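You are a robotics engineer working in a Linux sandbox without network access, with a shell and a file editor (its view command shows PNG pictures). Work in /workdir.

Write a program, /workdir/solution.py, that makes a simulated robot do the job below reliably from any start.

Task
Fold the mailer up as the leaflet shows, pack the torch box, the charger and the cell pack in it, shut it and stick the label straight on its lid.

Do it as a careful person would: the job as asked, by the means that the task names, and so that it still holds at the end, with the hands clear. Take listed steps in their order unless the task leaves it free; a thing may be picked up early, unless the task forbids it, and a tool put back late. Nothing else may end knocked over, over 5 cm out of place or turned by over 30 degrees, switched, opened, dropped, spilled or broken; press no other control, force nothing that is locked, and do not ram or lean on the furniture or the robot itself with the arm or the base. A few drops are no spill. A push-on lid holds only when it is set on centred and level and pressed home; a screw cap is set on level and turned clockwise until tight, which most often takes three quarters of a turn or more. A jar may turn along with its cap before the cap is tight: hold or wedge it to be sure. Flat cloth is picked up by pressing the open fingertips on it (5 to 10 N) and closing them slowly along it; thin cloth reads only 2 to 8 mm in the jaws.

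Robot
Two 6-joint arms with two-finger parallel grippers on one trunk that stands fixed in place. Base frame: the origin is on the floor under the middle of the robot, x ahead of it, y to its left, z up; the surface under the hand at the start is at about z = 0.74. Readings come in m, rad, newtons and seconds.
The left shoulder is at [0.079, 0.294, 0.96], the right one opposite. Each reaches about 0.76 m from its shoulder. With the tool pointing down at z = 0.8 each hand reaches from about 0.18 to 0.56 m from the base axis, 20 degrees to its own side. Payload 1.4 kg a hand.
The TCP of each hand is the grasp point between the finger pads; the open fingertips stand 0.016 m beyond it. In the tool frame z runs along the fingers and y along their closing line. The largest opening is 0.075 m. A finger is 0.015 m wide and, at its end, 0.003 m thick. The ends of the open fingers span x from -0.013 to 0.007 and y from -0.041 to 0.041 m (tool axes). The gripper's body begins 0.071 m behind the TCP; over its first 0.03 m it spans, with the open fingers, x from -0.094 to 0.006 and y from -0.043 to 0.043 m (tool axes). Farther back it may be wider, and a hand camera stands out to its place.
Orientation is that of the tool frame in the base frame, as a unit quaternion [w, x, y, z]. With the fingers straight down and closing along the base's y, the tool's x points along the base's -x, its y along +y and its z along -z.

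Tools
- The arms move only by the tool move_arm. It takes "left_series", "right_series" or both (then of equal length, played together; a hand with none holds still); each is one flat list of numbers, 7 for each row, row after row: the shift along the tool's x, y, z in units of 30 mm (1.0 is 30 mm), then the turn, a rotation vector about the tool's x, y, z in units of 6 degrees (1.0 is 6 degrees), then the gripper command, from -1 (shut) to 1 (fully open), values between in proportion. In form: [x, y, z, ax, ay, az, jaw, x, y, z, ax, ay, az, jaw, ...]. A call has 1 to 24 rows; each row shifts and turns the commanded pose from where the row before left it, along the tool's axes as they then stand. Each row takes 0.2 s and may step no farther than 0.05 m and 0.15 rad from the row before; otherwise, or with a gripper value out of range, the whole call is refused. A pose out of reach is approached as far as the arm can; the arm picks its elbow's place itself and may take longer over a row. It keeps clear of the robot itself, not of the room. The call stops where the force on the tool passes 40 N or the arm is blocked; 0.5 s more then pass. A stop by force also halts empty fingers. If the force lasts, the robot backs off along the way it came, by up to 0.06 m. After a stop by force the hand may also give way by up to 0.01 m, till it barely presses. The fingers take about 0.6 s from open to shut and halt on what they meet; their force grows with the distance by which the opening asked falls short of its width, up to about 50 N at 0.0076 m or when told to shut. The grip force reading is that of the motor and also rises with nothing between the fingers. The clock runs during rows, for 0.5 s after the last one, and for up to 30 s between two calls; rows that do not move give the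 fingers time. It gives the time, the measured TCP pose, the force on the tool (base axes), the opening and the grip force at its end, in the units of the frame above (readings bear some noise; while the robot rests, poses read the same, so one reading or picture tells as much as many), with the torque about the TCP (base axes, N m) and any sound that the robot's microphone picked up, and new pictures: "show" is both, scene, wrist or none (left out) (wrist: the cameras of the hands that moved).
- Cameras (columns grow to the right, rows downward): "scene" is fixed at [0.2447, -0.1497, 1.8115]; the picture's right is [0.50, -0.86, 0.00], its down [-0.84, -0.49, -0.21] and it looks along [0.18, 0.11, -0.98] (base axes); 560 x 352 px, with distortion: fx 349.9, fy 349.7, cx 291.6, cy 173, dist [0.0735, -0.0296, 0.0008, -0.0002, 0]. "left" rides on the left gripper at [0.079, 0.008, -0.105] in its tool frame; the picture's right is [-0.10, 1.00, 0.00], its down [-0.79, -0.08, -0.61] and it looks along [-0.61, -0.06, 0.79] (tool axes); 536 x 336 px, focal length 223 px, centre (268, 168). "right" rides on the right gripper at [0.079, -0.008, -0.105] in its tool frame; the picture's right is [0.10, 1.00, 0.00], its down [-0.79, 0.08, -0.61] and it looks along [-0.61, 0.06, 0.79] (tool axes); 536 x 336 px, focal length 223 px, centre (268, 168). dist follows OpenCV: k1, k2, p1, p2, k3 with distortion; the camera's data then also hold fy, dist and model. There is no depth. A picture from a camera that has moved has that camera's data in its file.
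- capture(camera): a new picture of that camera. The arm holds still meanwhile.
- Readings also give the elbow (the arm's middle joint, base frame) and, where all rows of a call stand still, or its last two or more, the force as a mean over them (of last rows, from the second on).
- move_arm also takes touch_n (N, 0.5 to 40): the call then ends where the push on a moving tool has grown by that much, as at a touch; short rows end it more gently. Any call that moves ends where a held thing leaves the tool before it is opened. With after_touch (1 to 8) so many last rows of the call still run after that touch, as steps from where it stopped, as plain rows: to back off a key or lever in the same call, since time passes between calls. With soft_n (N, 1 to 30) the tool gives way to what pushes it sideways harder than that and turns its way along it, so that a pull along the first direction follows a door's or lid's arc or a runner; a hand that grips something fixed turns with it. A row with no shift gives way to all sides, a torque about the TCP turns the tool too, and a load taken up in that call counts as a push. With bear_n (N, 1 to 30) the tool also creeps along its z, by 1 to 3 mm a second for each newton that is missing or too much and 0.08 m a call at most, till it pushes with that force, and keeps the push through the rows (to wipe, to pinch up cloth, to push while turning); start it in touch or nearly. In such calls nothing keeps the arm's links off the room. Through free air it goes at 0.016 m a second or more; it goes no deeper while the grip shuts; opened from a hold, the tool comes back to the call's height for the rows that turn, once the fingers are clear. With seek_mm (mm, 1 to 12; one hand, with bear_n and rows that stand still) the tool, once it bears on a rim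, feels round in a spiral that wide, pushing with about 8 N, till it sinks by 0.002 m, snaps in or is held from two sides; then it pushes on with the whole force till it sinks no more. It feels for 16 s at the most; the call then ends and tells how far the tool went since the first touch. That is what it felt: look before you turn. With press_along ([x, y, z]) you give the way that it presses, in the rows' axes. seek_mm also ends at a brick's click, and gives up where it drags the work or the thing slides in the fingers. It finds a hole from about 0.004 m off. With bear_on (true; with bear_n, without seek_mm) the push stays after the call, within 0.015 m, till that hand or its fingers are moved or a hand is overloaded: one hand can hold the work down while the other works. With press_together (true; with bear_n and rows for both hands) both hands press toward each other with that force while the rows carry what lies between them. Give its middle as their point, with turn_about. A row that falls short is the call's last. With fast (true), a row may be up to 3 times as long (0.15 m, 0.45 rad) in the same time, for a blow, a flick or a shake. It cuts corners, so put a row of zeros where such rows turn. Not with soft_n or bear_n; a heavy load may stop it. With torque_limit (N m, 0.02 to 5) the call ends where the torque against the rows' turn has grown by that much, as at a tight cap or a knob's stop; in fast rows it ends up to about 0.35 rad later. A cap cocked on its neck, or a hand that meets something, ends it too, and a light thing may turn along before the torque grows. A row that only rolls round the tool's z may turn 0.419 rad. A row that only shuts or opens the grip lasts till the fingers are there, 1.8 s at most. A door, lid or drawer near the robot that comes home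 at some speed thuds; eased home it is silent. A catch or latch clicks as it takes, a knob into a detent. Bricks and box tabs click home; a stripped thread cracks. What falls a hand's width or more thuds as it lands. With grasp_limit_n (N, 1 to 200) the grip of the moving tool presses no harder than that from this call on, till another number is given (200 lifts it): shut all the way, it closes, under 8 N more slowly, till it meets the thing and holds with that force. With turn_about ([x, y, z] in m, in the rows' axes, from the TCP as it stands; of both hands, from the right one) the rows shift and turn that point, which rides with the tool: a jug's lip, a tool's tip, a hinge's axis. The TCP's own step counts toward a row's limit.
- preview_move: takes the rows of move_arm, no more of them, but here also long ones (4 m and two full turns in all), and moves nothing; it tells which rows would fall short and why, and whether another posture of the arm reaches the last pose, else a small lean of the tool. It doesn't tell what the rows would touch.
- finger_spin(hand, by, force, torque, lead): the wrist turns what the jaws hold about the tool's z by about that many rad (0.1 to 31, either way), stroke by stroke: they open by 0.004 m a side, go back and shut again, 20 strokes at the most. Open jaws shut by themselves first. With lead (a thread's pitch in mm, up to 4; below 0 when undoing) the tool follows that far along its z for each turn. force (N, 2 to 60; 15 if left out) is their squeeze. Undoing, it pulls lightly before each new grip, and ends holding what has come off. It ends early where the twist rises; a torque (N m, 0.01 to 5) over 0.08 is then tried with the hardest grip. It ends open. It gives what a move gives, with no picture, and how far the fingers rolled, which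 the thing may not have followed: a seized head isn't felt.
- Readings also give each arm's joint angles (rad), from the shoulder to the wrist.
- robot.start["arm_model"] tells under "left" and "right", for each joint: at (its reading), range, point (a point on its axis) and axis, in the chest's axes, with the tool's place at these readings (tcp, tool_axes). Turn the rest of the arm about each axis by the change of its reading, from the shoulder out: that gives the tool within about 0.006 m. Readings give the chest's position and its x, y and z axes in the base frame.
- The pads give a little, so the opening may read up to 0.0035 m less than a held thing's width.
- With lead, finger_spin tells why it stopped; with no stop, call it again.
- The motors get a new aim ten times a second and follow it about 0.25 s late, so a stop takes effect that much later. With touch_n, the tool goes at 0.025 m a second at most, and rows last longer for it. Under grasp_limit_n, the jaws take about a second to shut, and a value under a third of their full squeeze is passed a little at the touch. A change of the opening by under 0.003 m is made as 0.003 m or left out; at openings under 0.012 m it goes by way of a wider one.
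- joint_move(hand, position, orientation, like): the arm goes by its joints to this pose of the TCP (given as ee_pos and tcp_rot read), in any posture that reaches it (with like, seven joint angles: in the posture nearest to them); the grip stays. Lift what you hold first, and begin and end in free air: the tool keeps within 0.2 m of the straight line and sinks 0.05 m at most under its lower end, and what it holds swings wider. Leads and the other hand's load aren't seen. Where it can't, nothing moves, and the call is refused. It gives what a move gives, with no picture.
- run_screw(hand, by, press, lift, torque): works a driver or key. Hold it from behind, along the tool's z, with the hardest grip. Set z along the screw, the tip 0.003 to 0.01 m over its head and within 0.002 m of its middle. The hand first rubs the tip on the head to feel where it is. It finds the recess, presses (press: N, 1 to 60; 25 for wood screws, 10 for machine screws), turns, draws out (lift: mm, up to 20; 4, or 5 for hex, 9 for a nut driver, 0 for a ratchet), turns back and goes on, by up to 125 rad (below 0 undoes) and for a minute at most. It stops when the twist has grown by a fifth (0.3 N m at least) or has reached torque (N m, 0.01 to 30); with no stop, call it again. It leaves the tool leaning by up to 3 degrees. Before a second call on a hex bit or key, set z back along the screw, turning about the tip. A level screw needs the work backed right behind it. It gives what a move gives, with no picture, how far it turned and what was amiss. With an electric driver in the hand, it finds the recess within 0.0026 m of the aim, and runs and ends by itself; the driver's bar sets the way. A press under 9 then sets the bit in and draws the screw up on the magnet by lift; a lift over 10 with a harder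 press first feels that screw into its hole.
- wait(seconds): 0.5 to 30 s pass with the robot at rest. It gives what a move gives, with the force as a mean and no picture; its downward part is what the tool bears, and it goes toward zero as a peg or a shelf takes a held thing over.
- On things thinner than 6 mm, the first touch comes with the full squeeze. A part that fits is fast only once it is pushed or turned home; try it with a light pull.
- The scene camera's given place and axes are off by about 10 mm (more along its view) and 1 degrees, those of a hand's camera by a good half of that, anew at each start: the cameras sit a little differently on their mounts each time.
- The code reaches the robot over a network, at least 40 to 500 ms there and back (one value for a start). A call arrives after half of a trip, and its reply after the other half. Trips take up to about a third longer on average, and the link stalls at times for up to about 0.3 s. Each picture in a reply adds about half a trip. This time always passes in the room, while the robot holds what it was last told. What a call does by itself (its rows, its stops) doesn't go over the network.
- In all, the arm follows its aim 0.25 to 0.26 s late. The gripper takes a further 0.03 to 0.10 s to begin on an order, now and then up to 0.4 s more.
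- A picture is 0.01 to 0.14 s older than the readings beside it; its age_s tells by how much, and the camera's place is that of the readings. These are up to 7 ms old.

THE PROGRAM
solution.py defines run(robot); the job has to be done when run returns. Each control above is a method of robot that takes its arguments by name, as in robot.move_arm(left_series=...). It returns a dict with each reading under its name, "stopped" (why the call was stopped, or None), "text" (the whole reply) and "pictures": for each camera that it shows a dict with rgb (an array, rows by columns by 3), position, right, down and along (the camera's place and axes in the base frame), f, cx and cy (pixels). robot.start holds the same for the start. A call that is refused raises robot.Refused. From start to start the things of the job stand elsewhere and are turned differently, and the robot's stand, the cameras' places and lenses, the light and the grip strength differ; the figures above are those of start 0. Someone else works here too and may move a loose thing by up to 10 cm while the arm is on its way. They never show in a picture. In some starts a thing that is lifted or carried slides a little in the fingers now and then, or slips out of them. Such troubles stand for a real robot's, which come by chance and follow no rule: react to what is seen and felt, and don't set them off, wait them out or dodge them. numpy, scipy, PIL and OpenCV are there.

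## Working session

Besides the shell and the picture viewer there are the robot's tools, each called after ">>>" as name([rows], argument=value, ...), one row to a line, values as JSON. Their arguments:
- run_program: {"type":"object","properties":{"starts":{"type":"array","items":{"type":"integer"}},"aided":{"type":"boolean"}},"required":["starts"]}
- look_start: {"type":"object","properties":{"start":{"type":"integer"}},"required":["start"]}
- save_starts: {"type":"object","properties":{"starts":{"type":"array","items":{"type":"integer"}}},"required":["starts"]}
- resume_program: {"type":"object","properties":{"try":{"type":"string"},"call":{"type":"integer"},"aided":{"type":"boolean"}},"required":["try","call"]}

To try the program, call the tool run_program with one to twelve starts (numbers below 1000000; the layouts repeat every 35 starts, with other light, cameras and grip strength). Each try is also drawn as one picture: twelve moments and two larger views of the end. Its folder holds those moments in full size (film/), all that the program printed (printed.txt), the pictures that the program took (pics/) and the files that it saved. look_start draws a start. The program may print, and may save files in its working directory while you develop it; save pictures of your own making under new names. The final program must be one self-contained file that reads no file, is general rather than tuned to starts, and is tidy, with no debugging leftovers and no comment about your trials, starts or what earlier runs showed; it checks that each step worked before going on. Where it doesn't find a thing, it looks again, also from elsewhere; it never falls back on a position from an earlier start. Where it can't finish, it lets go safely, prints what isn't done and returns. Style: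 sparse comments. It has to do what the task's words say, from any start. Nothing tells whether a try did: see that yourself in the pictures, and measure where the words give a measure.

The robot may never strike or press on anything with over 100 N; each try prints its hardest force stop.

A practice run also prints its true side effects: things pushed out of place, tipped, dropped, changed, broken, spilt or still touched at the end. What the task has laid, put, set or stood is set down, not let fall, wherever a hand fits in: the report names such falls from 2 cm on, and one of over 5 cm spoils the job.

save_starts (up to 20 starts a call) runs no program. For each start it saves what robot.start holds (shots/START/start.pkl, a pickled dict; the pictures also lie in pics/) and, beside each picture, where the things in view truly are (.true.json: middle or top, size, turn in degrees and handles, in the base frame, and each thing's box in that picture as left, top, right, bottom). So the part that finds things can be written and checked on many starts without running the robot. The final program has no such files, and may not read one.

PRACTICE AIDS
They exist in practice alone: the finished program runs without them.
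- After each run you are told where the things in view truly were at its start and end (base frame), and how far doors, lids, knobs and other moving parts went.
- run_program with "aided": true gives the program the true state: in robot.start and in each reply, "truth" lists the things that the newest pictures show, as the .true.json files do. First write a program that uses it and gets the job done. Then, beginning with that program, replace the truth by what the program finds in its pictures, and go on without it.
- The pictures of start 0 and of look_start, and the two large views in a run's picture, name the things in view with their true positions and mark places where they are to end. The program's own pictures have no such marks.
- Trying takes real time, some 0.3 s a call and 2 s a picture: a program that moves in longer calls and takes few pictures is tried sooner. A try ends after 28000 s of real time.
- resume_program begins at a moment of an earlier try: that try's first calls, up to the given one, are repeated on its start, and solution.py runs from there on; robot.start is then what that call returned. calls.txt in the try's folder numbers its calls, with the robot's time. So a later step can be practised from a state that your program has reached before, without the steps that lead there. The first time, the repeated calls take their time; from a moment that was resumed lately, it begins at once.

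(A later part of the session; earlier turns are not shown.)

```bash
cd /workdir && cat eyes.py hands.py
```

```text
CAMERAS = ('scene', 'left', 'right')
FLAW_MEAN = vec(*[0] * 9, 0.009, -0.011, 0, *[0] * 6)
FLAW_DOUBT = vec(*[0.03] * 6, *[0.003] * 3, *[0.008] * 3, *[0.007] * 3, *[0.012] * 3)
LABEL_OFFSET = 0.0235
LABEL_ON_FEEDER = frame([0, -LABEL_OFFSET, 0.075])
PLAN_STEP = 0.004
PLAN = np.mgrid[0.05:1.0:PLAN_STEP, -0.7:0.75:PLAN_STEP].transpose(1, 2, 0)


def untwist(T):
    return np.r_[T[:3, 3], rotvec(T[:3, :3])]


class Eyes(Room):
    """Calibrates the arms and cameras on the flat blank, and finds things."""

    def __init__(self, robot):
        super().__init__(robot)
        self.cast = {c: colour_cast(self.picture(c)) for c in CAMERAS}
        self.mount = {h: inv(self.reading(h)) @ pose_of(self.picture(h)) for h in HANDS}
        self.tweak = {c: np.zeros(6) for c in CAMERAS}
        self.bare, self.foot, self.mirages, self.holder = np.zeros(PLAN.shape[:2], bool), 0.7, [], None

    def picture(self, camera):
        if camera not in self.pictures:
            self.pictures[camera] = self.robot.capture(camera=camera)['pictures'][camera]
        return self.pictures[camera]

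    def eye(self, camera, given):
        """Where a camera truly is."""
        if camera in HANDS:
            given = self.truly(camera, given @ inv(self.mount[camera])) @ self.mount[camera]
        return given @ twist(self.tweak[camera])

    def shot(self, camera):
        arms = []
        for h in HANDS:
            balls = body(h, self.pose(h), self.width(h))
            upper = [[*(shoulder(h) + s * (balls[-1, :3] - shoulder(h))), 0.045] for s in np.linspace(0, 1, 6)]
            arms += [*balls[:2 * len(FINGER_BALLS)]] if h == camera else [*balls, *upper]
        picture = self.picture(camera)
        return Shot(picture, self.eye(camera, pose_of(picture)), self.cast[camera], arms)

    def plan_view(self, shot, image, outside=0):
        """A picture laid out on the table's grid."""
        X = np.dstack([PLAN, np.full(PLAN.shape[:2], TABLE)])
        return shot.sample(image, np.where(apply(inv(shot.T), X)[..., 2:] > 0.02, shot.project(X), -9), outside)

    def find_blank(self):
        """Searches the whole table for the flat blank."""
        shot = self.shot('scene')
        votes = self.plan_view(shot, 2 * shot.card - 1 + shot.hidden)
        offers = []
        for yaw in rad(np.arange(0, 360, 5)):
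            mask = np.zeros((161, 161), np.float32)
            for outline in OUTLINES:
                cv2.fillConvexPoly(mask, np.int32(np.round(outline @ rot(EZ * yaw)[1::-1, :2].T / PLAN_STEP + 80)), 1)
            _, score, _, (j, i) = cv2.minMaxLoc(cv2.filter2D(votes, -1, mask, borderType=cv2.BORDER_CONSTANT))
            offers.append((score / mask.sum(), *PLAN[i, j], yaw))
        score, *place = max(offers)
        fit = Fit([shot], flat(*place), {}, np.r_[0.003, 0.003, 0.02, np.zeros(len(NAMES) + 6)]).solve()
        self.say('blank', score, fit.found, fit.quality)  #d
        if score < 0.3:
            raise Stuck('the flat mailer is not in view')
        self.M, self.angle = fit.mailer()

    def find_leaflet(self):
        shot = self.shot('scene')
        light = self.plan_view(shot, shot.light * (1 - shot.arms))
        level = np.median(light[(light > 0) & (np.abs(PLAN - [0.55, 0.1]) < [0.12, 0.5]).all(-1)])
        bright = np.uint8((light > 1.3 * level) & (np.abs(PLAN - [0.72, 0.08]) < [0.15, 0.45]).all(-1))
        bright = cv2.morphologyEx(cv2.morphologyEx(bright, cv2.MORPH_OPEN, np.ones((2, 2))), cv2.MORPH_CLOSE, np.ones((5, 5)))
        n, labels, stats, _ = cv2.connectedComponentsWithStats(bright)
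        boards = [k for k in range(1, n) if stats[k, cv2.CC_STAT_WIDTH] * PLAN_STEP > 0.25]
        if boards:
            board = labels == max(boards, key=lambda k: stats[k, cv2.CC_STAT_AREA])
            self.foot = np.percentile(PLAN[board.argmax(0)[board.any(0)], 0, 0], 25)
        self.things['leaflet'] = flat(self.foot + SIZE['leaflet'][0] / 2, 0, 0)

    def tour(self, hand, seed, count=12):
        """Poses that show the blank to a hand's camera and differ in all joints."""
        rng = np.random.default_rng(seed)
        corners, offers = apply(self.M, CORNERS.reshape(-1, 3)), []
        for _ in range(20000):
            place = rng.uniform([0.27, -0.15, 0.85], [0.52, 0.45, 0.98]) * [1, SIDE[hand], 1]
            T = frame(place, ori(-SIDE[hand] * rng.uniform(-40, 110), rng.uniform(-10, 55), rng.uniform(-60, 60)))
            eye = T @ self.mount[hand]
            c = apply(inv(eye), corners)
            if (eye[0, 3] > 0.22 and (np.abs(c[:, :2]) < c[:, 2:] * [1.1, 0.7]).all(1).mean() > 0.5
                    and self.reach(hand, T) > 0.035 and self.room(hand, [T], 0.075)[0] > 0.02):
                offers.append((ik(hand, T)[0] * [2, 2, 2, 1, 1, 0.7], T))
                if len(offers) == 150:
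                    break
        chosen = offers[:1]
        while len(chosen) < min(count, len(offers)):
            chosen.append(max(offers, key=lambda a: min(norm(a[0] - b[0]) for b in chosen)))
        q = chosen[0][0]
        while chosen:
            q, T = chosen.pop(int(np.argmin([norm(a[0] - q) for a in chosen])))
            yield T

    def sight(self, hand, T):
        """Measures where a hand's camera is, against the blank."""
        self.travel(hand, T, 0.075, exact=False)
        shot = self.shot(hand)
        fit = Fit([shot], self.M, {}, np.r_[np.zeros(Fit.SIZE), [0.02] * 3, [0.06] * 3]).solve()
        self.say('sight', fit.found, fit.quality, quiet=True)  #d
        if fit.quality < 0.68 or fit.found < 50:
            return []
        scatter = np.linalg.inv(fit.H[-6:, -6:] + 100 * np.eye(6)) + np.diag([0.0008 ** 2] * 3 + [0.003 ** 2] * 3)
        return [(hand, pose_of(self.picture(hand)), shot.T @ twist(fit.x[-6:]), np.linalg.cholesky(np.linalg.inv(scatter)).T)]

    def calibrate(self):
        views = []
        for seed in range(5):
            for hand in HANDS:
                if sum(view[0] == hand for view in views) < 9:
                    for T in self.tour(hand, seed):
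                        views += self.sight(hand, T)
                    self.stand_off(hand)
                    before = self.M
                    self.find_blank()
                    if spread(before, self.M) > 0.003:
                        views = []
                    else:
                        self.M = before
            if all(sum(view[0] == hand for view in views) >= 9 for hand in HANDS):
                break
        else:
            raise Stuck('the hand cameras do not see the blank well enough')

        def misfit(z):
            for hand, part in zip(HANDS, z[3:].reshape(2, 18)):
                flaws = FLAW_MEAN * np.where(np.arange(18) == 9, SIDE[hand], 1) + FLAW_DOUBT * part
                self.flaws[hand], self.tweak[hand] = flaws[:12], flaws[12:]
            D = self.M @ flat(*z[:3] * 0.03, 0) @ inv(self.M)
            return np.concatenate([W @ untwist(inv(D @ T) @ self.eye(hand, given)) for hand, given, T, W in views] + [z])
        z = least_squares(misfit, least_squares(misfit, np.zeros(39), max_nfev=3).x, loss='soft_l1', f_scale=2, ftol=1e-3).x
        residual = misfit(z)
        self.say('calibrated', len(views), residual[:-39].std(), *[deg(self.flaws[h][:6]) for h in HANDS])  #d
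        self.M = self.M @ flat(*z[:3] * 0.03, 0)
        self.cmd = {h: self.pose(h) for h in HANDS}
        self.tweak['scene'] = Fit([self.shot('scene')], self.M, {}, np.r_[np.zeros(Fit.SIZE), [0.01] * 3, [0.017] * 3]).solve().x[-6:]

    def note_table(self):
        """Adds what the scene picture shows of the bare table."""
        shot = self.shot('scene')
        light, hue = self.plan_view(shot, shot.soft.mean(2) * (1 - shot.arms)), self.plan_view(shot, shot.hue)
        level = np.median(light[(light > 0) & (np.abs(PLAN - [0.5, 0]) < [0.15, 0.45]).all(-1)])
        shade = np.log(np.maximum(light, 1) / level)
        even = cv2.morphologyEx(shade, cv2.MORPH_GRADIENT, np.ones((3, 3))) < 0.16
        self.bare |= even & (np.abs(shade) < 0.4) & (np.abs(hue) < 0.16) | (self.plan_view(shot, shot.card) > 0.5)

    def spot(self, name, cameras, within=1):
        """Where the pictures of this moment show a thing, if they do, within some way of where it was."""
        offers = []
        for camera in cameras:
            shot = self.shot(camera)
            for misfit, P in sightings(shot, *(('label', TABLE + 0.075) if name == 'feeder' else (name, TABLE)), self.foot - 0.006):
                if name == 'feeder':
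                    P = flat(*P[:2, 3], (heading(P) + np.pi / 4) % (np.pi / 2) - 0.75 * np.pi) @ frame(EY * LABEL_OFFSET)
                if name != 'feeder' and block_gap(vec([*P[:2, 3], TABLE + 0.01, 0]), self.things['feeder'], SIZE['feeder'])[0] < 0:
                    continue
                away = norm(P[:2, 3] - self.things[name][:2, 3]) if name in self.things else 0.05
                doubts = sum(k == name and norm(P[:2, 3] - p) < 0.04 for k, p in self.mirages)
                if away < within and misfit < np.interp(away, [0.02, 0.04, 0.14, 0.2], [0.0045, 0.0028, 0.0028, 0.002]):
                    offers.append((misfit + 0.01 * min(away, 0.3) + 0.002 * norm(shot.T[:3, 3] - P[:3, 3]) + 0.002 * doubts, P))
        return min(offers, key=lambda o: o[0])[1] if offers else None

    def stand_off(self, hand):
        if hand != self.holder and not len(self.load[hand]) and spread(self.cmd[hand], aside(hand)) > 0.01:
            self.travel(hand, aside(hand), exact=False)

    def find(self, name):
        """Looks for a thing, from other places too if need be."""
        side = 1 if name in ('torch box', 'charger') else -1
        if name in self.things:
            side = np.sign(self.things[name][1, 3])
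        views = [(y, turn) for way in (side, -side) for y, turn in way * vec([0.36, 0], [0.12, 30], [0.4, -40], [0.02, -20])]
        for k, (y, turn) in enumerate([(0, 0)] + views):
            hand = 'left' if y > 0 else 'right'
            if y and hand != self.holder and not len(self.load[hand]):
                if abs(y) < 0.2:
                    self.stand_off(OTHER[hand])
                self.travel(hand, frame([0.33, y, 0.96], ori(turn, 10)), 0.075, exact=False)
            P = self.spot(name, ('scene', hand) if y else CAMERAS, 0.15 if k < 2 else 1)
            if P is not None:
                self.say('found', name, P, self.off(name, P))  #d
                self.things[name] = P
                self.wall = min(self.wall, P[1, 3] - 0.11)
                return P
            self.record('miss', CAMERAS, name=name)  #d
        raise Stuck(f'the {name} is nowhere to be seen')

    def survey(self):
        for hand in HANDS:
            self.stand_off(hand)
        self.find_blank()
        self.find_leaflet()
        if not self.recall():  #d
            self.calibrate()  #D
        gauge(self)  #d
        self.find_leaflet()
        self.note_table()
        self.travel('left', frame([0.22, 0.54, 0.98], ori(50)), exact=False)
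        self.travel('right', frame([0.33, -0.05, 0.96], ori(30)), exact=False)
        self.note_table()
        self.record('survey', CAMERAS)  #d
        for name in ('feeder',) + ITEMS:
            self.find(name)
        self.level = TABLE + 0.005
        for hand in (R, L):
            self.stand_off(hand)

    def look(self, cameras=CAMERAS, shift=6, **expected):
        """Fits the mailer to new pictures. It may have shifted by some mm; for hinges, give (angle, doubt) in degrees."""
        shots = [self.shot(camera) for camera in cameras]
        self.angle.update({name: angle for name, (angle, _) in expected.items()})
        hinges = [rad(expected[name][1] if name in expected else 3 * (abs(self.angle[name]) > 3)) for name in NAMES]
        eyes = [[0.0005] * 3 + [0.001] * 3 if shot.far else [0.0015] * 3 + [0.006] * 3 for shot in shots]
        self.record('look', cameras, shift=shift, expected=expected)  #d
        fit = Fit(shots, self.M, self.angle, np.r_[vec(1, 1, 7) * shift / 1000, hinges, np.ravel(eyes)]).solve()
        self.M, self.angle = fit.mailer()
        self.judge(fit)  #d
        return fit


FLIP_U, FLIP_Y = np.diag([-1., 1, 1]), np.diag([1., -1, 1])
NOTHING = np.zeros((0, 4))


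def raised(T, height):
    return frame(EZ * height) @ T


def grasps(leans, sides=(0,), backs=(90, -90)):
    """The tool's frames on an item that it takes."""
    turns = [ori(back, lean, side) for side in sides for lean in leans for back in backs]
    return [frame(vec(0, 0, 0.005) - R @ TIP + R[:, 0] * [1, 1, 0] * 0.004, R) for R in turns]


def span(name, G):
    return SIZE[name][int(abs(G[1, 1]) > 0.7)]


class Hands(Eyes):
    """Moves that are told in the mailer's frame, and the handling of the items."""

    def pushing(self, hand, T, force, point=TIP):
        """The command that pushes from T with `force`, or with as much of it as is within reach."""
        for share in (1, 0.9, 0.8, 0.7, 0.6, 0.4):
            command = forcing(hand, T, share * force, point)
            if self.reach(hand, command) > 0.002:
                break
        return command

    def at(self, hand, u, v, z, turn, finger=0, push=(0, 0, 0), point=None):
        """Command for a fingertip at (u, v, z) mm that pushes with `push`; given for the left hand, mirrored for the right."""
        p, R, tip, push = vec(u, v, z) / 1000, ori(*turn), TIP + EY * finger / 1000, vec(*push)
        if hand == 'right':
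            p, R, tip, push = FLIP_U @ p, FLIP_U @ R @ FLIP_Y, FLIP_Y @ tip, FLIP_U @ push
        T = self.M @ frame(p - R @ tip, R)
        return self.pushing(hand, T, self.M[:3, :3] @ push, tip if point is None else point) if push.any() else T

    def tip(self, hand, finger=0):
        return apply(inv(self.M) @ self.pose(hand), TIP + EY * finger / 1000 * SIDE[hand]) * 1000 * [SIDE[hand], 1, 1]

    def settle(self, hand, T, tries=2):
        """Corrects the command until the measured pose is T."""
        for _ in range(tries):
            if spread(self.pose(hand), T) > 0.0025:
                self.go(hand, self.cmd[hand] @ inv(self.pose(hand)) @ T, step=0.01)

    def fits(self, hand, poses, jaw, skip=None):
        """The least margin of some poses, to the arm's reach and to the things on the table."""
        reach = min(self.reach(hand, T) for T in poses)
        if reach < 0:
            return reach
        balls = np.vstack([body(hand, T, jaw) for T in poses])
        gaps = [block_gap(balls, P, SIZE[name]).min() for name, P in self.things.items() if name != skip]
        return min(reach, (balls[:, 1] - balls[:, 3]).min() - self.wall, *gaps)

    def best_grasp(self, name, places, offers, hands=HANDS):
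        """The margin, hand and grasp that suit an item at all these places."""
        best = (-9, None, None)
        for k, G in enumerate(offers):
            for hand in hands:
                margin = min(self.fits(hand, [raised(P @ G, h) for P in places for h in (0, 0.04)], span(name, G) + 0.025, name), 0.025)
                margin *= 1 - 0.006 * k - max(0, -places[0][1, 3] * SIDE[hand])
                best = max(best, (margin, hand, G), key=lambda b: b[0])
        return best

    def still_there(self, hand, name):
        """Looks at a thing from close by; true if it lies about where it was seen."""
        before = self.things[name]
        self.record('hover', [hand], name=name)  #d
        P = self.spot(name, [hand], 0.14)
        P = self.spot(name, ['scene'], 0.14) if P is None else P
        if P is None:
            self.mirages.append((name, before[:2, 3]))
            self.stand_off(hand)
            self.find(name)
            return False
        self.things[name] = P if P[:3, 0] @ before[:3, 0] > 0 else P @ flat(0, 0, np.pi, 0)
        self.say('hover', name, P, self.off(name, P))  #d
        return spread(self.things[name], before) < 0.04

    def hover(self, hand, name, T, jaw):
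        self.travel(hand, raised(T @ frame(-EZ * 0.05), 0.02), jaw)
        return self.still_there(hand, name)

    def pick(self, hand, name, G):
        """Takes an item; gives the tool's frame on it, or None."""
        size = SIZE[name]
        self.stand_off(OTHER[hand])
        if not self.hover(hand, name, self.things[name] @ G, span(name, G) + 0.028):
            return None
        P = self.things[name]
        self.go(hand, raised(P @ G, 0.03), step=0.015, rest=1)
        again = self.spot(name, [hand], 0.14)
        self.record('hover', [hand], name=name)  #d
        if again is not None and norm(again[:2, 3] - P[:2, 3]) > 0.008:
            self.things[name] = again
            return None
        self.settle(hand, raised(P @ G, 0.03), 1)
        self.go(hand, raised(self.cmd[hand], -0.029), step=0.008, rest=1)
        self.go(hand, (self.cmd[hand], 0), rest=6, grasp_limit_n=12)
        self.say('pick', name, apply(inv(P) @ self.pose(hand), TIP) * 1000, self.width(hand))  #d
        if not self.holds(hand, span(name, G)):
            self.go(hand, [(self.cmd[hand], 0.075)] * 3 + [raised(self.cmd[hand], 0.06)])
            return None
        held = inv(P) @ self.pose(hand)
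        tip, across = apply(held, TIP), np.round(G[:3, 1])
        held = frame(-across * (tip @ across)) @ about(tip, np.cross(held[:3, 1], across)) @ held
        del self.things[name]
        self.girth[hand] = span(name, G)
        self.load[hand] = placed(inv(held), vec(*[[0, y * (size[1] - size[0]) / 2, size[2] / 2, size[0] / 2] for y in (-1, 0, 1)]))
        return held

    def holds(self, hand, width, give=0.008):
        return -give < self.width(hand) - width < 0.004

    def release(self, hand, name, P, rise):
        self.check_load(hand)
        self.go(hand, (self.cmd[hand], self.girth[hand] + 0.01), rest=3)
        self.load[hand], self.girth[hand], self.things[name] = NOTHING, 0, P
        self.go(hand, raised(self.cmd[hand], rise), step=0.02)

    def lift(self, hand):
        self.go(hand, raised(self.cmd[hand], 0.035), step=0.015)
        self.check_load(hand)

    def lose(self, hand, name):
        """An item has slipped out; it lies somewhere under the hand."""
        T = self.pose(hand)
        self.say('SLIPPED', name, hand, self.true_place(name))  #d
        self.record('slipped', CAMERAS, name=name)  #d
        self.load[hand], self.girth[hand], self.things[name] = NOTHING, 0, flat(*T[:2, 3], heading(T) + np.pi / 2)
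        self.go(hand, (raised(T, 0.04), 0.04), step=0.02)

    def drag(self, name):
        """Draws an item that is out of reach toward the robot with a fingertip."""
        P = self.things[name]
        hand = 'left' if P[1, 3] > 0 else 'right'
        inward = unit((shoulder(hand) - P[:3, 3]) * [1, 1, 0])
        offers = [ori(deg(np.arctan2(-inward[1], -inward[0])), lean) for lean in (20, 30, 40, 50, 60)]

        def on(R, way=0, z=0):
            return frame(self.things[name][:3, 3] + inward * (way + 0.005) + EZ * (SIZE[name][2] + z) - R @ TIP, R)
        R = max(offers, key=lambda R: min(self.fits(hand, [on(R), on(R, 0, 0.04)], 0, name), 0.025))
        way = np.clip(norm((shoulder(hand) - P[:3, 3])[:2]) - 0.44, 0.05, 0.15)
        if self.hover(hand, name, on(R), 0.06):
            self.go(hand, [(on(R, 0, 0.03), 0), on(R, 0, 0.012)], step=0.012)
            self.go(hand, [on(R)] + [forcing(hand, on(R, s), -EZ * 4 + inward * 2 * (s > 0), TIP) for s in (0, way)], step=0.008)
            self.go(hand, raised(self.pose(hand), 0.06), step=0.015)
            self.things[name] = frame(inward * way) @ self.things[name]

    def parking(self, name, keep_out):
        """The nearest free place from which an item can be packed; None if it lies at such a place."""
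        P, size = self.things[name], vec(*SIZE[name])
        bare = self.bare.copy()
        for item in ITEMS:
            if item in self.things:
                bare |= block_gap(np.dstack([PLAN, np.full(PLAN.shape, [TABLE, 0.02])]), self.things[item], SIZE[item]) < 0
        bare = cv2.morphologyEx(np.uint8(bare), cv2.MORPH_CLOSE, np.ones((3, 3)))
        space = cv2.distanceTransform(bare, cv2.DIST_L2, 3) * PLAN_STEP
        offers = [(0, P)]
        for x, y in PLAN[::4, ::4][space[::4, ::4] > 0.055]:
            if max(self.foot - 0.46, 0.27) < x < 0.56 and self.wall + 0.1 < y < 0.62 and y * P[1, 3] > 0:
                away = np.arctan2(y - 0.3 * np.sign(y), x - 0.06) - np.pi / 2
                offers += [(0.05 + norm([x, y] - P[:2, 3]) + 0.05 * abs(turn), flat(x, y, away + turn)) for turn in (0, -0.6, 0.6)]
        others = np.vstack([keep_out] + [placed(Q, vec(*[[0, y, 0.02, 0.035] for y in (-0.025, 0.025)]))
                                         for item, Q in self.things.items() if item in ITEMS and item != name])
        best = (-1, P)
        for _, Q in sorted(offers, key=lambda o: o[0]):
            near = others[norm(others[:, :2] - Q[:2, 3], axis=1) < 0.15]
            margin = min([*block_gap(near, Q, size), 0.02])
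            if margin > best[0]:
                margin = min(margin, self.best_grasp(name, [Q], grasps([35, 30]), ['left' if Q[1, 3] > 0 else 'right'])[0])
                best = max(best, (margin + 0.011 * (Q is P), Q), key=lambda b: b[0])
            if best[0] > 0.0175:
                break
        self.say('parking', name, best[0], best[1])  #d
        return None if best[1] is P else best[1]

    def park(self, name, keep_out):
        """Sets an item where it is out of the way and well to take."""
        for _ in range(8):
            Q = self.parking(name, keep_out)
            if Q is None:
                return
            P, offers = self.things[name], grasps((20, 35, 5, -10, 50), (0, 10, -10), (90, -90, 0, 180)[:4 if SIZE[name][1] < 0.06 else 2])
            margin, hand, G, Q = max(((*self.best_grasp(name, [P, end], offers), end) for end in (Q, Q @ flat(0, 0, np.pi, 0))), key=lambda b: b[0])
            self.say('grasp', hand, margin)  #d
            if margin < 0.004 and norm((P[:3, 3] - shoulder('left' if P[1, 3] > 0 else 'right'))[:2]) > 0.48:
                self.drag(name)
            else:
                held = self.pick(hand, name, G)
                if held is not None:
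                    try:
                        self.lift(hand)
                        self.travel(hand, raised(Q @ held, 0.035))
                        self.go(hand, raised(Q @ held, -0.002), step=0.007, rest=1)
                        self.release(hand, name, Q, 0.05)
                    except Slipped:
                        self.lose(hand, name)
            self.stand_off(hand)
            self.find(name)
        raise Stuck(f'the {name} could not be set aside')
```

```bash
cd /workdir && cat sites.py devh.py m6.py
```

```text
WALLS = {'F': 90, 'B': 55}
# Pairs of notches that cage the flat blank between two fingertips: each tip's place (mm) and its way out.
NOTCHES = [[(s * u, v, s * 0.7, 0.7), (-s * 156.5, -68, -s * 0.7, -0.7)] for u, v in ((156.5, 68), (87.5, 245)) for s in (1, -1)]
NOTCHES.append([(s * 104, 127.8, s * 1.5, 0.55) for s in (1, -1)])
HOLD_FRONT, HOLD_SIDE = [(-62, -61, 36, (0, 27, 0)), (-100, -61, 110, (0, 27, 0))], [(-95, -8, 25, (90, 32, 0))]
HOLD_EARS = [(-95, 30, 85, (90, 53, 0)), (-95, 50, 100, (90, 0, 0)), (-130, -6, -32, (90, 42, 7))]
AT_EARS = [(-185, 80, 14, (62, 14, -58)), (-133, 56, 27, (32, 42, -58)), (-128, -80, 42, (0, 32, 10)), (-128, -80, 92, (0, 32, 10))]
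AT_SIDE = [(-153, -90, -65, (86, 25, 11)), (-265, 16, 14, (90, 25, -58)), (-190, 16, 22, (90, 25, -62)),
           (-75, 24, -8, (90, 46, 0)), (-95, 24, 90, (90, 50, 0))]
AT_WINGS = [(-80, 20, 146, (102, 30, 0)), (-149, 62, 189, (0, 30, 0)), (-146, 54, 135, (0, 57, 0)), (-97, -34, 36, (90, 46, 0)), (-37, 0, 110, (90, 35, 0))]
AT_LID = [(-37, 62, 239, (0, 47, 0)), (-19, 104, 176, (6, 51, 80)), (6, 60, 234, (0, 59, -8)), (40, 34, 90, (90, 5, -28))]
# Each stage: where the mailer would best lie, its hinges, and the left and right hands' most telling poses.
STAGES = {
    'flat': ((0.38, 0.05), {}, [(-175, 92, 53, (90, -8, -42)), (-190, 92, 10, (90, -8, -42)), (-59, -41, 57, (90, 0, -68)),
                                (-30, 160, 190, (90, 42, 0)), (-175, 196, 10, (90, 20, -55))],
             [(-63, -78, -47, (0, -6, 25)), (-25, 25, 30, (90, 22, -15)), (-90, -55, 190, (0, 27, 34))]),
    'left ears': ((0.39, 0.03), WALLS, AT_EARS + HOLD_FRONT, HOLD_FRONT + [(-62, -42, 28, (0, 27, -35))]),
    'right ears': ((0.39, 0.05), WALLS, HOLD_FRONT, AT_EARS),
    'left side': ((0.45, 0.05), {**WALLS, 'B': 90}, AT_SIDE + HOLD_FRONT, HOLD_EARS),
    'right side': ((0.45, 0.08), {**WALLS, 'B': 90, 'Lo': 90, 'Lt': 90, 'Li': 90}, HOLD_SIDE, AT_SIDE),
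    'packing': ((0.42, 0.01), {**WALLS, 'B': 90, **{s + p: 90 for s in 'LR' for p in 'oti'}},
                AT_WINGS + AT_LID, AT_WINGS + [(-45, 70, 35, (90, 4, -38)), (-10, -62, 120, (0, 10, 68))])}


def card_balls(M, angles):
    """Small balls all over the card."""
    out = []
    for T, corners in zip(frames(M, angles), CORNERS):
        low, high = corners.min(0), corners.max(0)
        us, vs = (np.linspace(low[k], high[k], int((high[k] - low[k]) / 0.025) + 2) for k in (0, 1))
        out.append(apply(T, [[u, v, 0] for u in us for v in vs]))
    return np.pad(np.vstack(out), ((0, 0), (0, 1)))


def least(cost, starts, steps):
    runs = [minimize(cost, x, method='Nelder-Mead', options=dict(initial_simplex=np.vstack([x, x + np.diag(steps)]), maxfev=90)) for x in starts]
    return min(runs, key=lambda run: run.fun).x


class Sites(Hands):
    """Plans where the mailer lies at each stage, and gets it there."""

    def crowding(self, card, arms=NOTHING):
        """How badly the card and the arms come up against what cannot be moved."""
        balls = np.vstack([card, arms])
        gaps = [block_gap(balls, self.things['feeder'], SIZE['feeder']).min() - 0.01, self.foot - (balls[:, 0] + balls[:, 3]).max() + 0.008,
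                card[:, 0].min() - 0.16, (balls[:, 1] - balls[:, 3]).min() - self.wall]
        return sum(max(0, 0.02 - g) + 15 * max(0, 0.01 - g) for g in gaps)

    def site(self, stage, margin=lambda M: 1):
        """The best place for a stage, and the balls that the card and the arms fill there; `margin` is one more to be kept."""
        home, angles, *specs = STAGES[stage]
        poses = [(hand, inv(self.M) @ self.at(hand, *spec)) for hand, some in zip(HANDS, specs) for spec in some]
        card = card_balls(np.eye(4), angles)

        def filled(M):
            return placed(M, card), np.vstack([body(hand, M @ T, 0.05) for hand, T in poses])

        def cost(p):
            M = flat(*p)
            reach = np.array([self.reach(hand, M @ T) for hand, T in poses] + [margin(M)])
            strain = np.maximum(0.022 - reach, 0).sum() + 5 * np.maximum(0.004 - reach, 0).sum()
            return strain + self.crowding(*filled(M)) + 0.4 * (((p - [*home, -np.pi / 2]) * [1.5, 1, 0.3]) ** 2).sum()
        grid = [vec(home[0] + x, y, rad(yaw)) for x in (0, -0.03) for y in np.arange(-0.06, 0.3, 0.04) for yaw in (-90, -80)]
        p = least(cost, sorted(grid, key=cost)[:2], [0.015, 0.02, -0.08])
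        self.say('site', stage, flat(*p), cost(p), min(self.reach(hand, flat(*p) @ T) for hand, T in poses), self.crowding(*filled(flat(*p))), margin(flat(*p)))  #d
        return flat(*p), np.vstack(filled(flat(*p)))

    def strokes(self, goal):
        """The flat blank's places on its way to the goal."""
        turn = wrap(heading(goal) - heading(self.M))
        count, card, way = int(abs(turn) / 0.7) + 1, card_balls(np.eye(4), {}), [self.M]
        for k in range(1, count):
            def place(p):
                return flat(*p, heading(self.M) + turn * k / count) @ frame(-EY * 0.06)

            def cost(p):
                swept = [place(p), blend(way[-1], place(p), 0.5), blend(place(p), goal, 0.5 if k == count - 1 else 0)]
                return sum(self.crowding(placed(M, card)) for M in swept) + 0.4 * norm(p - [0.44, 0.06]) ** 2
            way.append(place(least(cost, [apply(way[-1], EY * 0.06)[:2]], [0.02, 0.03])))
        return way[1:] + [goal]

    def plan(self, last_margin):
        """Chooses the sites and clears the items out of them."""
        self.sites, keep_out = {}, []
        for stage in STAGES:
            self.sites[stage], balls = self.site(stage, last_margin) if stage == 'packing' else self.site(stage)
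            keep_out.append(balls)
        way = [self.M] + self.strokes(self.sites['flat'])
        keep_out += [card_balls(blend(A, B, s), {}) for A, B in zip(way, way[1:]) for s in (0.25, 0.5, 0.75, 1)]
        self.keep_out = np.vstack(keep_out)
        for name in sorted(ITEMS, key=lambda name: self.things[name][0, 3]):
            self.park(name, self.keep_out[self.keep_out[:, 2] - self.keep_out[:, 3] < TABLE + 0.05])

    def in_notch(self, M, notch, turn, z=-3, out=0):
        u, v, du, dv = notch
        return frame(apply(M, vec(u + out * du, v + out * dv, z) / 1000) - turn @ TIP, turn)

    def caging(self, places, notches):
        """The margin with which the hands can follow two notches through some places, and each hand's notch and turn."""
        notches = sorted(notches, key=lambda notch: -apply(places[1], vec(*notch[:2], 0) / 1000)[1])
        plan, margins = {}, []
        for hand, notch in zip(HANDS, notches):
            x, y, _ = apply(places[1], vec(*notch[:2], 0) / 1000) - shoulder(hand)
            best = (-9, None)
            for k, (off, lean) in enumerate((off, lean) for off in (0, -45, 45, -90, 90) for lean in (20, 32, 44)):
                turn = ori(deg(np.arctan2(y, x)) + off * SIDE[hand], lean)
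                if best[0] < 0.025 - 3e-4 * k:
                    poses = [self.in_notch(M, notch, turn, z) for M in places for z in (0, 50)]
                    best = max(best, (min(self.fits(hand, poses, 0), 0.025) - 3e-4 * k, turn), key=lambda b: b[0])
            plan[hand] = notch, best[1]
            margins.append(best[0])
        margins += [gap(*(body(h, self.in_notch(M, *plan[h])) for h in HANDS)) - 0.03 for M in places]
        return min(margins), plan

    def stroke(self, goal):
        end, offers = self.strokes(goal)[0], []
        for share in (1, 0.7, 0.45, 0.25):
            places = [blend(self.M, end, share * s) for s in (0, 0.5, 1)]
            offers += [(*self.caging(places, notches), places[2]) for notches in NOTCHES]
            best = max(offers, key=lambda offer: offer[0] - 0.006 * (offer[1][L][0] in NOTCHES[-1]))
            if best[0] > 0.008:
                break
        self.say('stroke', share, best[0], best[2])  #d
        return best[1:]

    def slide(self, goal):
        """Slides the flat blank toward the goal, between two fingertips that stand in notches of its outline."""
        plan, end = self.stroke(goal)

        def both(*way):
            return {h: [self.in_notch(M, *plan[h], *more) for M, *more in way] for h in HANDS}
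        self.travel_both(*[(self.in_notch(self.M, *plan[h], 50, 10), 0) for h in HANDS])
        if not self.unmoved():
            return
        self.move(**both((self.M, 14, 10)), step=0.02)
        self.move(**both((self.M, -3, 10), (self.M, -3, -2)), step=0.005)
        self.move(**both(*[(blend(self.M, end, s),) for s in np.linspace(0.2, 1, 5)]), step=0.012, rest=1)
        aim = end
        for k in range(3):
            self.M = frame(np.mean([(self.pose(h) - self.in_notch(aim, *plan[h]))[:3, 3] for h in HANDS], 0) * [1, 1, 0]) @ aim
            self.look(shift=10)
            self.say('lag', self.M, *[self.tip(h) * [SIDE[h], 1, 1] - [*plan[h][0][:2], 0] for h in HANDS])  #d
            if k == 2 or not 0.009 < spread(self.M, end) < 0.05:
                break
            aim = end @ inv(self.M) @ aim
            self.move(**both((aim,)), step=0.008, rest=1)
        self.move(**{h: [raised(self.pose(h), z) for z in (0.002, 0.015, 0.09)] for h in HANDS}, step=0.02)
        if self.look().quality < 0.6:
            self.refind()
        self.say('slid', end)  #d

    def refind(self):
        for hand in HANDS:
            self.stand_off(hand)
        self.find_blank()

    def unmoved(self, **expected):
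        """Whether the mailer still lies where the hands were sent to."""
        before = self.M
        if self.look(**expected).quality < 0.5:
            self.refind()
            return False
        return spread(before, self.M) < 0.015

    def approach(self, left=None, right=None, **expected):
        """Brings the hands up to the mailer, and anew if it was moved meanwhile."""
        for _ in range(4):
            for hand, goal in zip(HANDS, (left, right)):
                if goal:
                    self.travel(hand, *goal())
            if self.unmoved(**expected):
                return
        raise Stuck('the mailer does not stay in its place')


import pickle, time as _time, base64, zlib, traceback
np.set_printoptions(precision=4, suppress=True, linewidth=170)
SHORT={'left inner wall':'Li','left wall top':'Lt','left outer wall':'Lo','right inner wall':'Ri','right wall top':'Rt','right outer wall':'Ro','front wall':'F','back wall':'B','lid':'lid','tuck flap':'tuck','left front ear':'eLF','right front ear':'eRF','left back ear':'eLB','right back ear':'eRB','left lid wing':'wL','right lid wing':'wR'}
RESUME = None
LOG = open('log.txt', 'w', buffering=1)
REC = open('looks.pkl', 'wb')
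class Spy:
    def __init__(s, robot):
        s.r, s.n, s.Refused, s.start, s.truth, s.known, s.time = robot, 0, robot.Refused, robot.start, {}, {}, 0
        s.keep(robot.start)
    def keep(s, r):
        if 'truth' in r:
            s.truth = {t['name']: t for t in (r['truth']['things'] if isinstance(r['truth'], dict) else r['truth'])}
            s.known.update(s.truth)
        s.time = r.get('time', s.time)
        t = [l for l in r['text'].split('\n') if any(k in l for k in ('stopped', 'reach', 'sound', 'heard', 'short by'))]
        if t: print('   ! #%d' % s.n, ' / '.join(t).replace('out of reach, approached as far as the arm can', '')[:200], file=LOG)
        return r
    def __getattr__(s, name):
        def call(**k):
            s.n += 1
            return s.keep(getattr(s.r, name)(**k))
        return call
def true_state(j, known=False):
    t = j.robot.known if known else j.robot.truth
    m = t.get('mailer')
    angle = {v: t['mailer ' + k]['now'] for k, v in SHORT.items() if 'mailer ' + k in t}
    if not m: return None, angle
    angle['floor'] = m['tilt']
    return flat(*m['centre'][:2], rad(m['yaw'])) @ frame(-EY * 0.0615 * (1 - np.cos(rad(m['tilt'])))), angle
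def true_thing(j, name):
    t = j.robot.known.get('label' if name == 'feeder' else name)
    return t and flat(*t['centre'][:2], rad(t['yaw'])) @ frame(EY * 0.0235 * (name == 'feeder'))
def fmt(a):
    if isinstance(a, (float, np.floating)): return '%.4g' % a
    if isinstance(a, np.ndarray) and a.shape == (4, 4): return '(%.0f %.0f %.0f)' % (*a[:2, 3] * 1000, deg(heading(a)))
    if isinstance(a, np.ndarray): return '[' + ' '.join('%.3g' % v for v in a.ravel()) + ']'
    return str(a)
def say(j, *a, quiet=False):
    if quiet: return print(*map(fmt, a[1:]), end='; ', file=LOG)
    out = []
    for h in HANDS:
        if h in [x for x in a if isinstance(x, str)] and j.M is not None:
            out.append('tip %.0f %.0f %.0f' % tuple(apply(inv(j.M) @ j.pose(h), TIP) * 1000) + ' F %.0f %.0f %.0f' % tuple(j.M[:3, :3].T @ j.force(h)) + ' w%.1f' % (j.width(h) * 1000))
    M, angle = true_state(j)
    s = ' '.join('%s=%.0f' % kv for kv in angle.items() if abs(kv[1]) > 1.5)
    if s == getattr(say, 'last', None): s = '='
    else: say.last = s
    print('#%d' % j.robot.n, *[fmt(x)[:1] if isinstance(x, str) and x in HANDS else fmt(x) for x in a], *out, '|', s, fmt(M) if M is not None else '', file=LOG)
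Rig.say = say
def record(j, kind, cameras, **more):
    shots = []
    for c in cameras:
        p = j.picture(c); got = []
        keep = Shot.__init__
        Shot.__init__ = lambda self, picture, *a: got.extend(a)
        j.shot(c); Shot.__init__ = keep
        shots.append((c, {**p, 'rgb': cv2.imencode('.png', np.asarray(p['rgb']))[1]}, *got))
    pickle.dump(dict(kind=kind, call=j.robot.n, shots=shots, truth=dict(j.robot.truth), known=dict(j.robot.known), M=j.M, angle=dict(j.angle), things=dict(j.things), poses={h: j.pose(h) for h in HANDS}, **more), REC); REC.flush()
Rig.record = record
def checkpoint(j, name):
    state = {k: v for k, v in vars(j).items() if k not in ('robot', 'last', 'pictures')}
    pickle.dump((name, j.robot.n, state, j.robot.known), open('ck_%s.pkl' % name, 'wb'))
    print('== %s #%d t=%.0f real=%.0f cpu=%.0f' % (name, j.robot.n, j.robot.time, _time.time() - T0, _time.process_time()), file=LOG)
T0 = _time.time()

TRUE_LOOK = True
CALIBS = {}
def start_key(j): return tuple(np.round(np.r_[j.robot.start['pictures']['scene']['position'], j.robot.start['left_ee_pos'][:2]], 2).tolist())
def recall(j):
    j.key, j.gauge = start_key(j), None
    if j.key in CALIBS:
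        j.flaws, j.tweak = CALIBS[j.key]; j.cmd = {h: j.pose(h) for h in HANDS}; j.find_blank()
        return True
def gauge(j):
    if getattr(j, 'gauge', None) is None:
        M = true_state(j, True)[0]
        j.gauge = np.eye(4) if M is None else j.M @ inv(M)
        pickle.dump((j.key, (j.flaws, j.tweak)), open('calib.pkl', 'wb'))
    return j.gauge
def off(j, name, P):
    Q = true_thing(j, name)
    if Q is None: return ''
    D = inv(gauge(j) @ Q) @ P
    return 'off %.0f %.0f %.0f' % (*D[:2, 3] * 1000, (deg(heading(D)) + 90) % 180 - 90)
def true_place(j, name):
    M, P = true_state(j, True)[0], true_thing(j, name)
    return '' if M is None or P is None else fmt(inv(M) @ P) + ' z%.0f' % (j.robot.known[name]['centre'][2] * 1000 - 740)
def judge(j, fit):
    M, angle = true_state(j)
    text = 'q%.2f/%d' % (fit.quality, fit.found)
    if M is not None:
        D = inv(gauge(j) @ M) @ j.M
        text += ' dM %.0f %.0f %.1f' % (*D[:2, 3] * 1000, deg(heading(D)))
    text += ''.join(' %s%+.0f' % (k, j.angle[k] - v) for k, v in angle.items() if abs(j.angle[k] - v) > 4)
    print('   look #%d' % j.robot.n, text, file=LOG)
    if TRUE_LOOK:
        fixed = [k for k, v in angle.items() if abs(j.angle[k] - v) > 10]
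        if M is not None and (spread(gauge(j) @ M, j.M) > 0.007 or fit.quality < 0.6): j.M, fit.quality = gauge(j) @ M, 1; fixed.append('M')
        j.angle.update({k: angle[k] for k in fixed if k in angle})
        if fixed: print('   OVERRIDE', *fixed, file=LOG)
STOP_AT = None
class Done(Exception): pass
def mark(j, name):
    j.say(name); checkpoint(j, name)
    if name == STOP_AT: raise Done(name)
for _f in (recall, off, true_place, judge, mark): setattr(Rig, _f.__name__, _f)
def guarded(work):
    try: work()
    except Done: pass
    except Exception as e:
        print(traceback.format_exc(limit=-3), file=LOG); print('ENDED', repr(e))
def resumed(robot):
    name, n, state, known = pickle.loads(zlib.decompress(base64.b64decode(RESUME)))
    j = Job.__new__(Job); vars(j).update(state); j.robot = Spy(robot); j.robot.n = n; j.robot.known = {**known, **j.robot.known}; j.note(robot.start)
    return j
def label_state(j):
    t, M = j.robot.known.get('label', {}), true_state(j, True)[0]
    if not t: return ''
    c = apply(gauge(j), t['centre'])
    return 'label in tool %s on box %s tilt %s z %s feeder %s' % (fmt(apply(inv(j.pose('right')), c) * 1000), fmt(inv(M) @ flat(*t['centre'][:2], rad(t['yaw']))), t['tilt'], t['foot_top_z'], j.robot.known.get('label feeder', {}).get('centre'))
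Rig.label_state = label_state
def hinge_z(j):
    t = j.robot.truth.get('mailer back wall'); m = j.robot.truth.get('mailer')
    P = inv(j.M) @ j.pose('right')
    return 'lean %.0f' % deg(np.arctan2(P[1, 2], -P[2, 2])) + (' floorz %.0f' % (m['foot_top_z'][1] * 1000 - 743) if m else '')
Rig.hinge_z = hinge_z
Rig.variant = (6, 3, 40)

def run(robot):
    j = Job(Spy(robot))
    def work():
        j.survey(); j.mark('survey'); j.prepare(); j.mark('parked'); j.erect(); j.finish()
    guarded(work)
```

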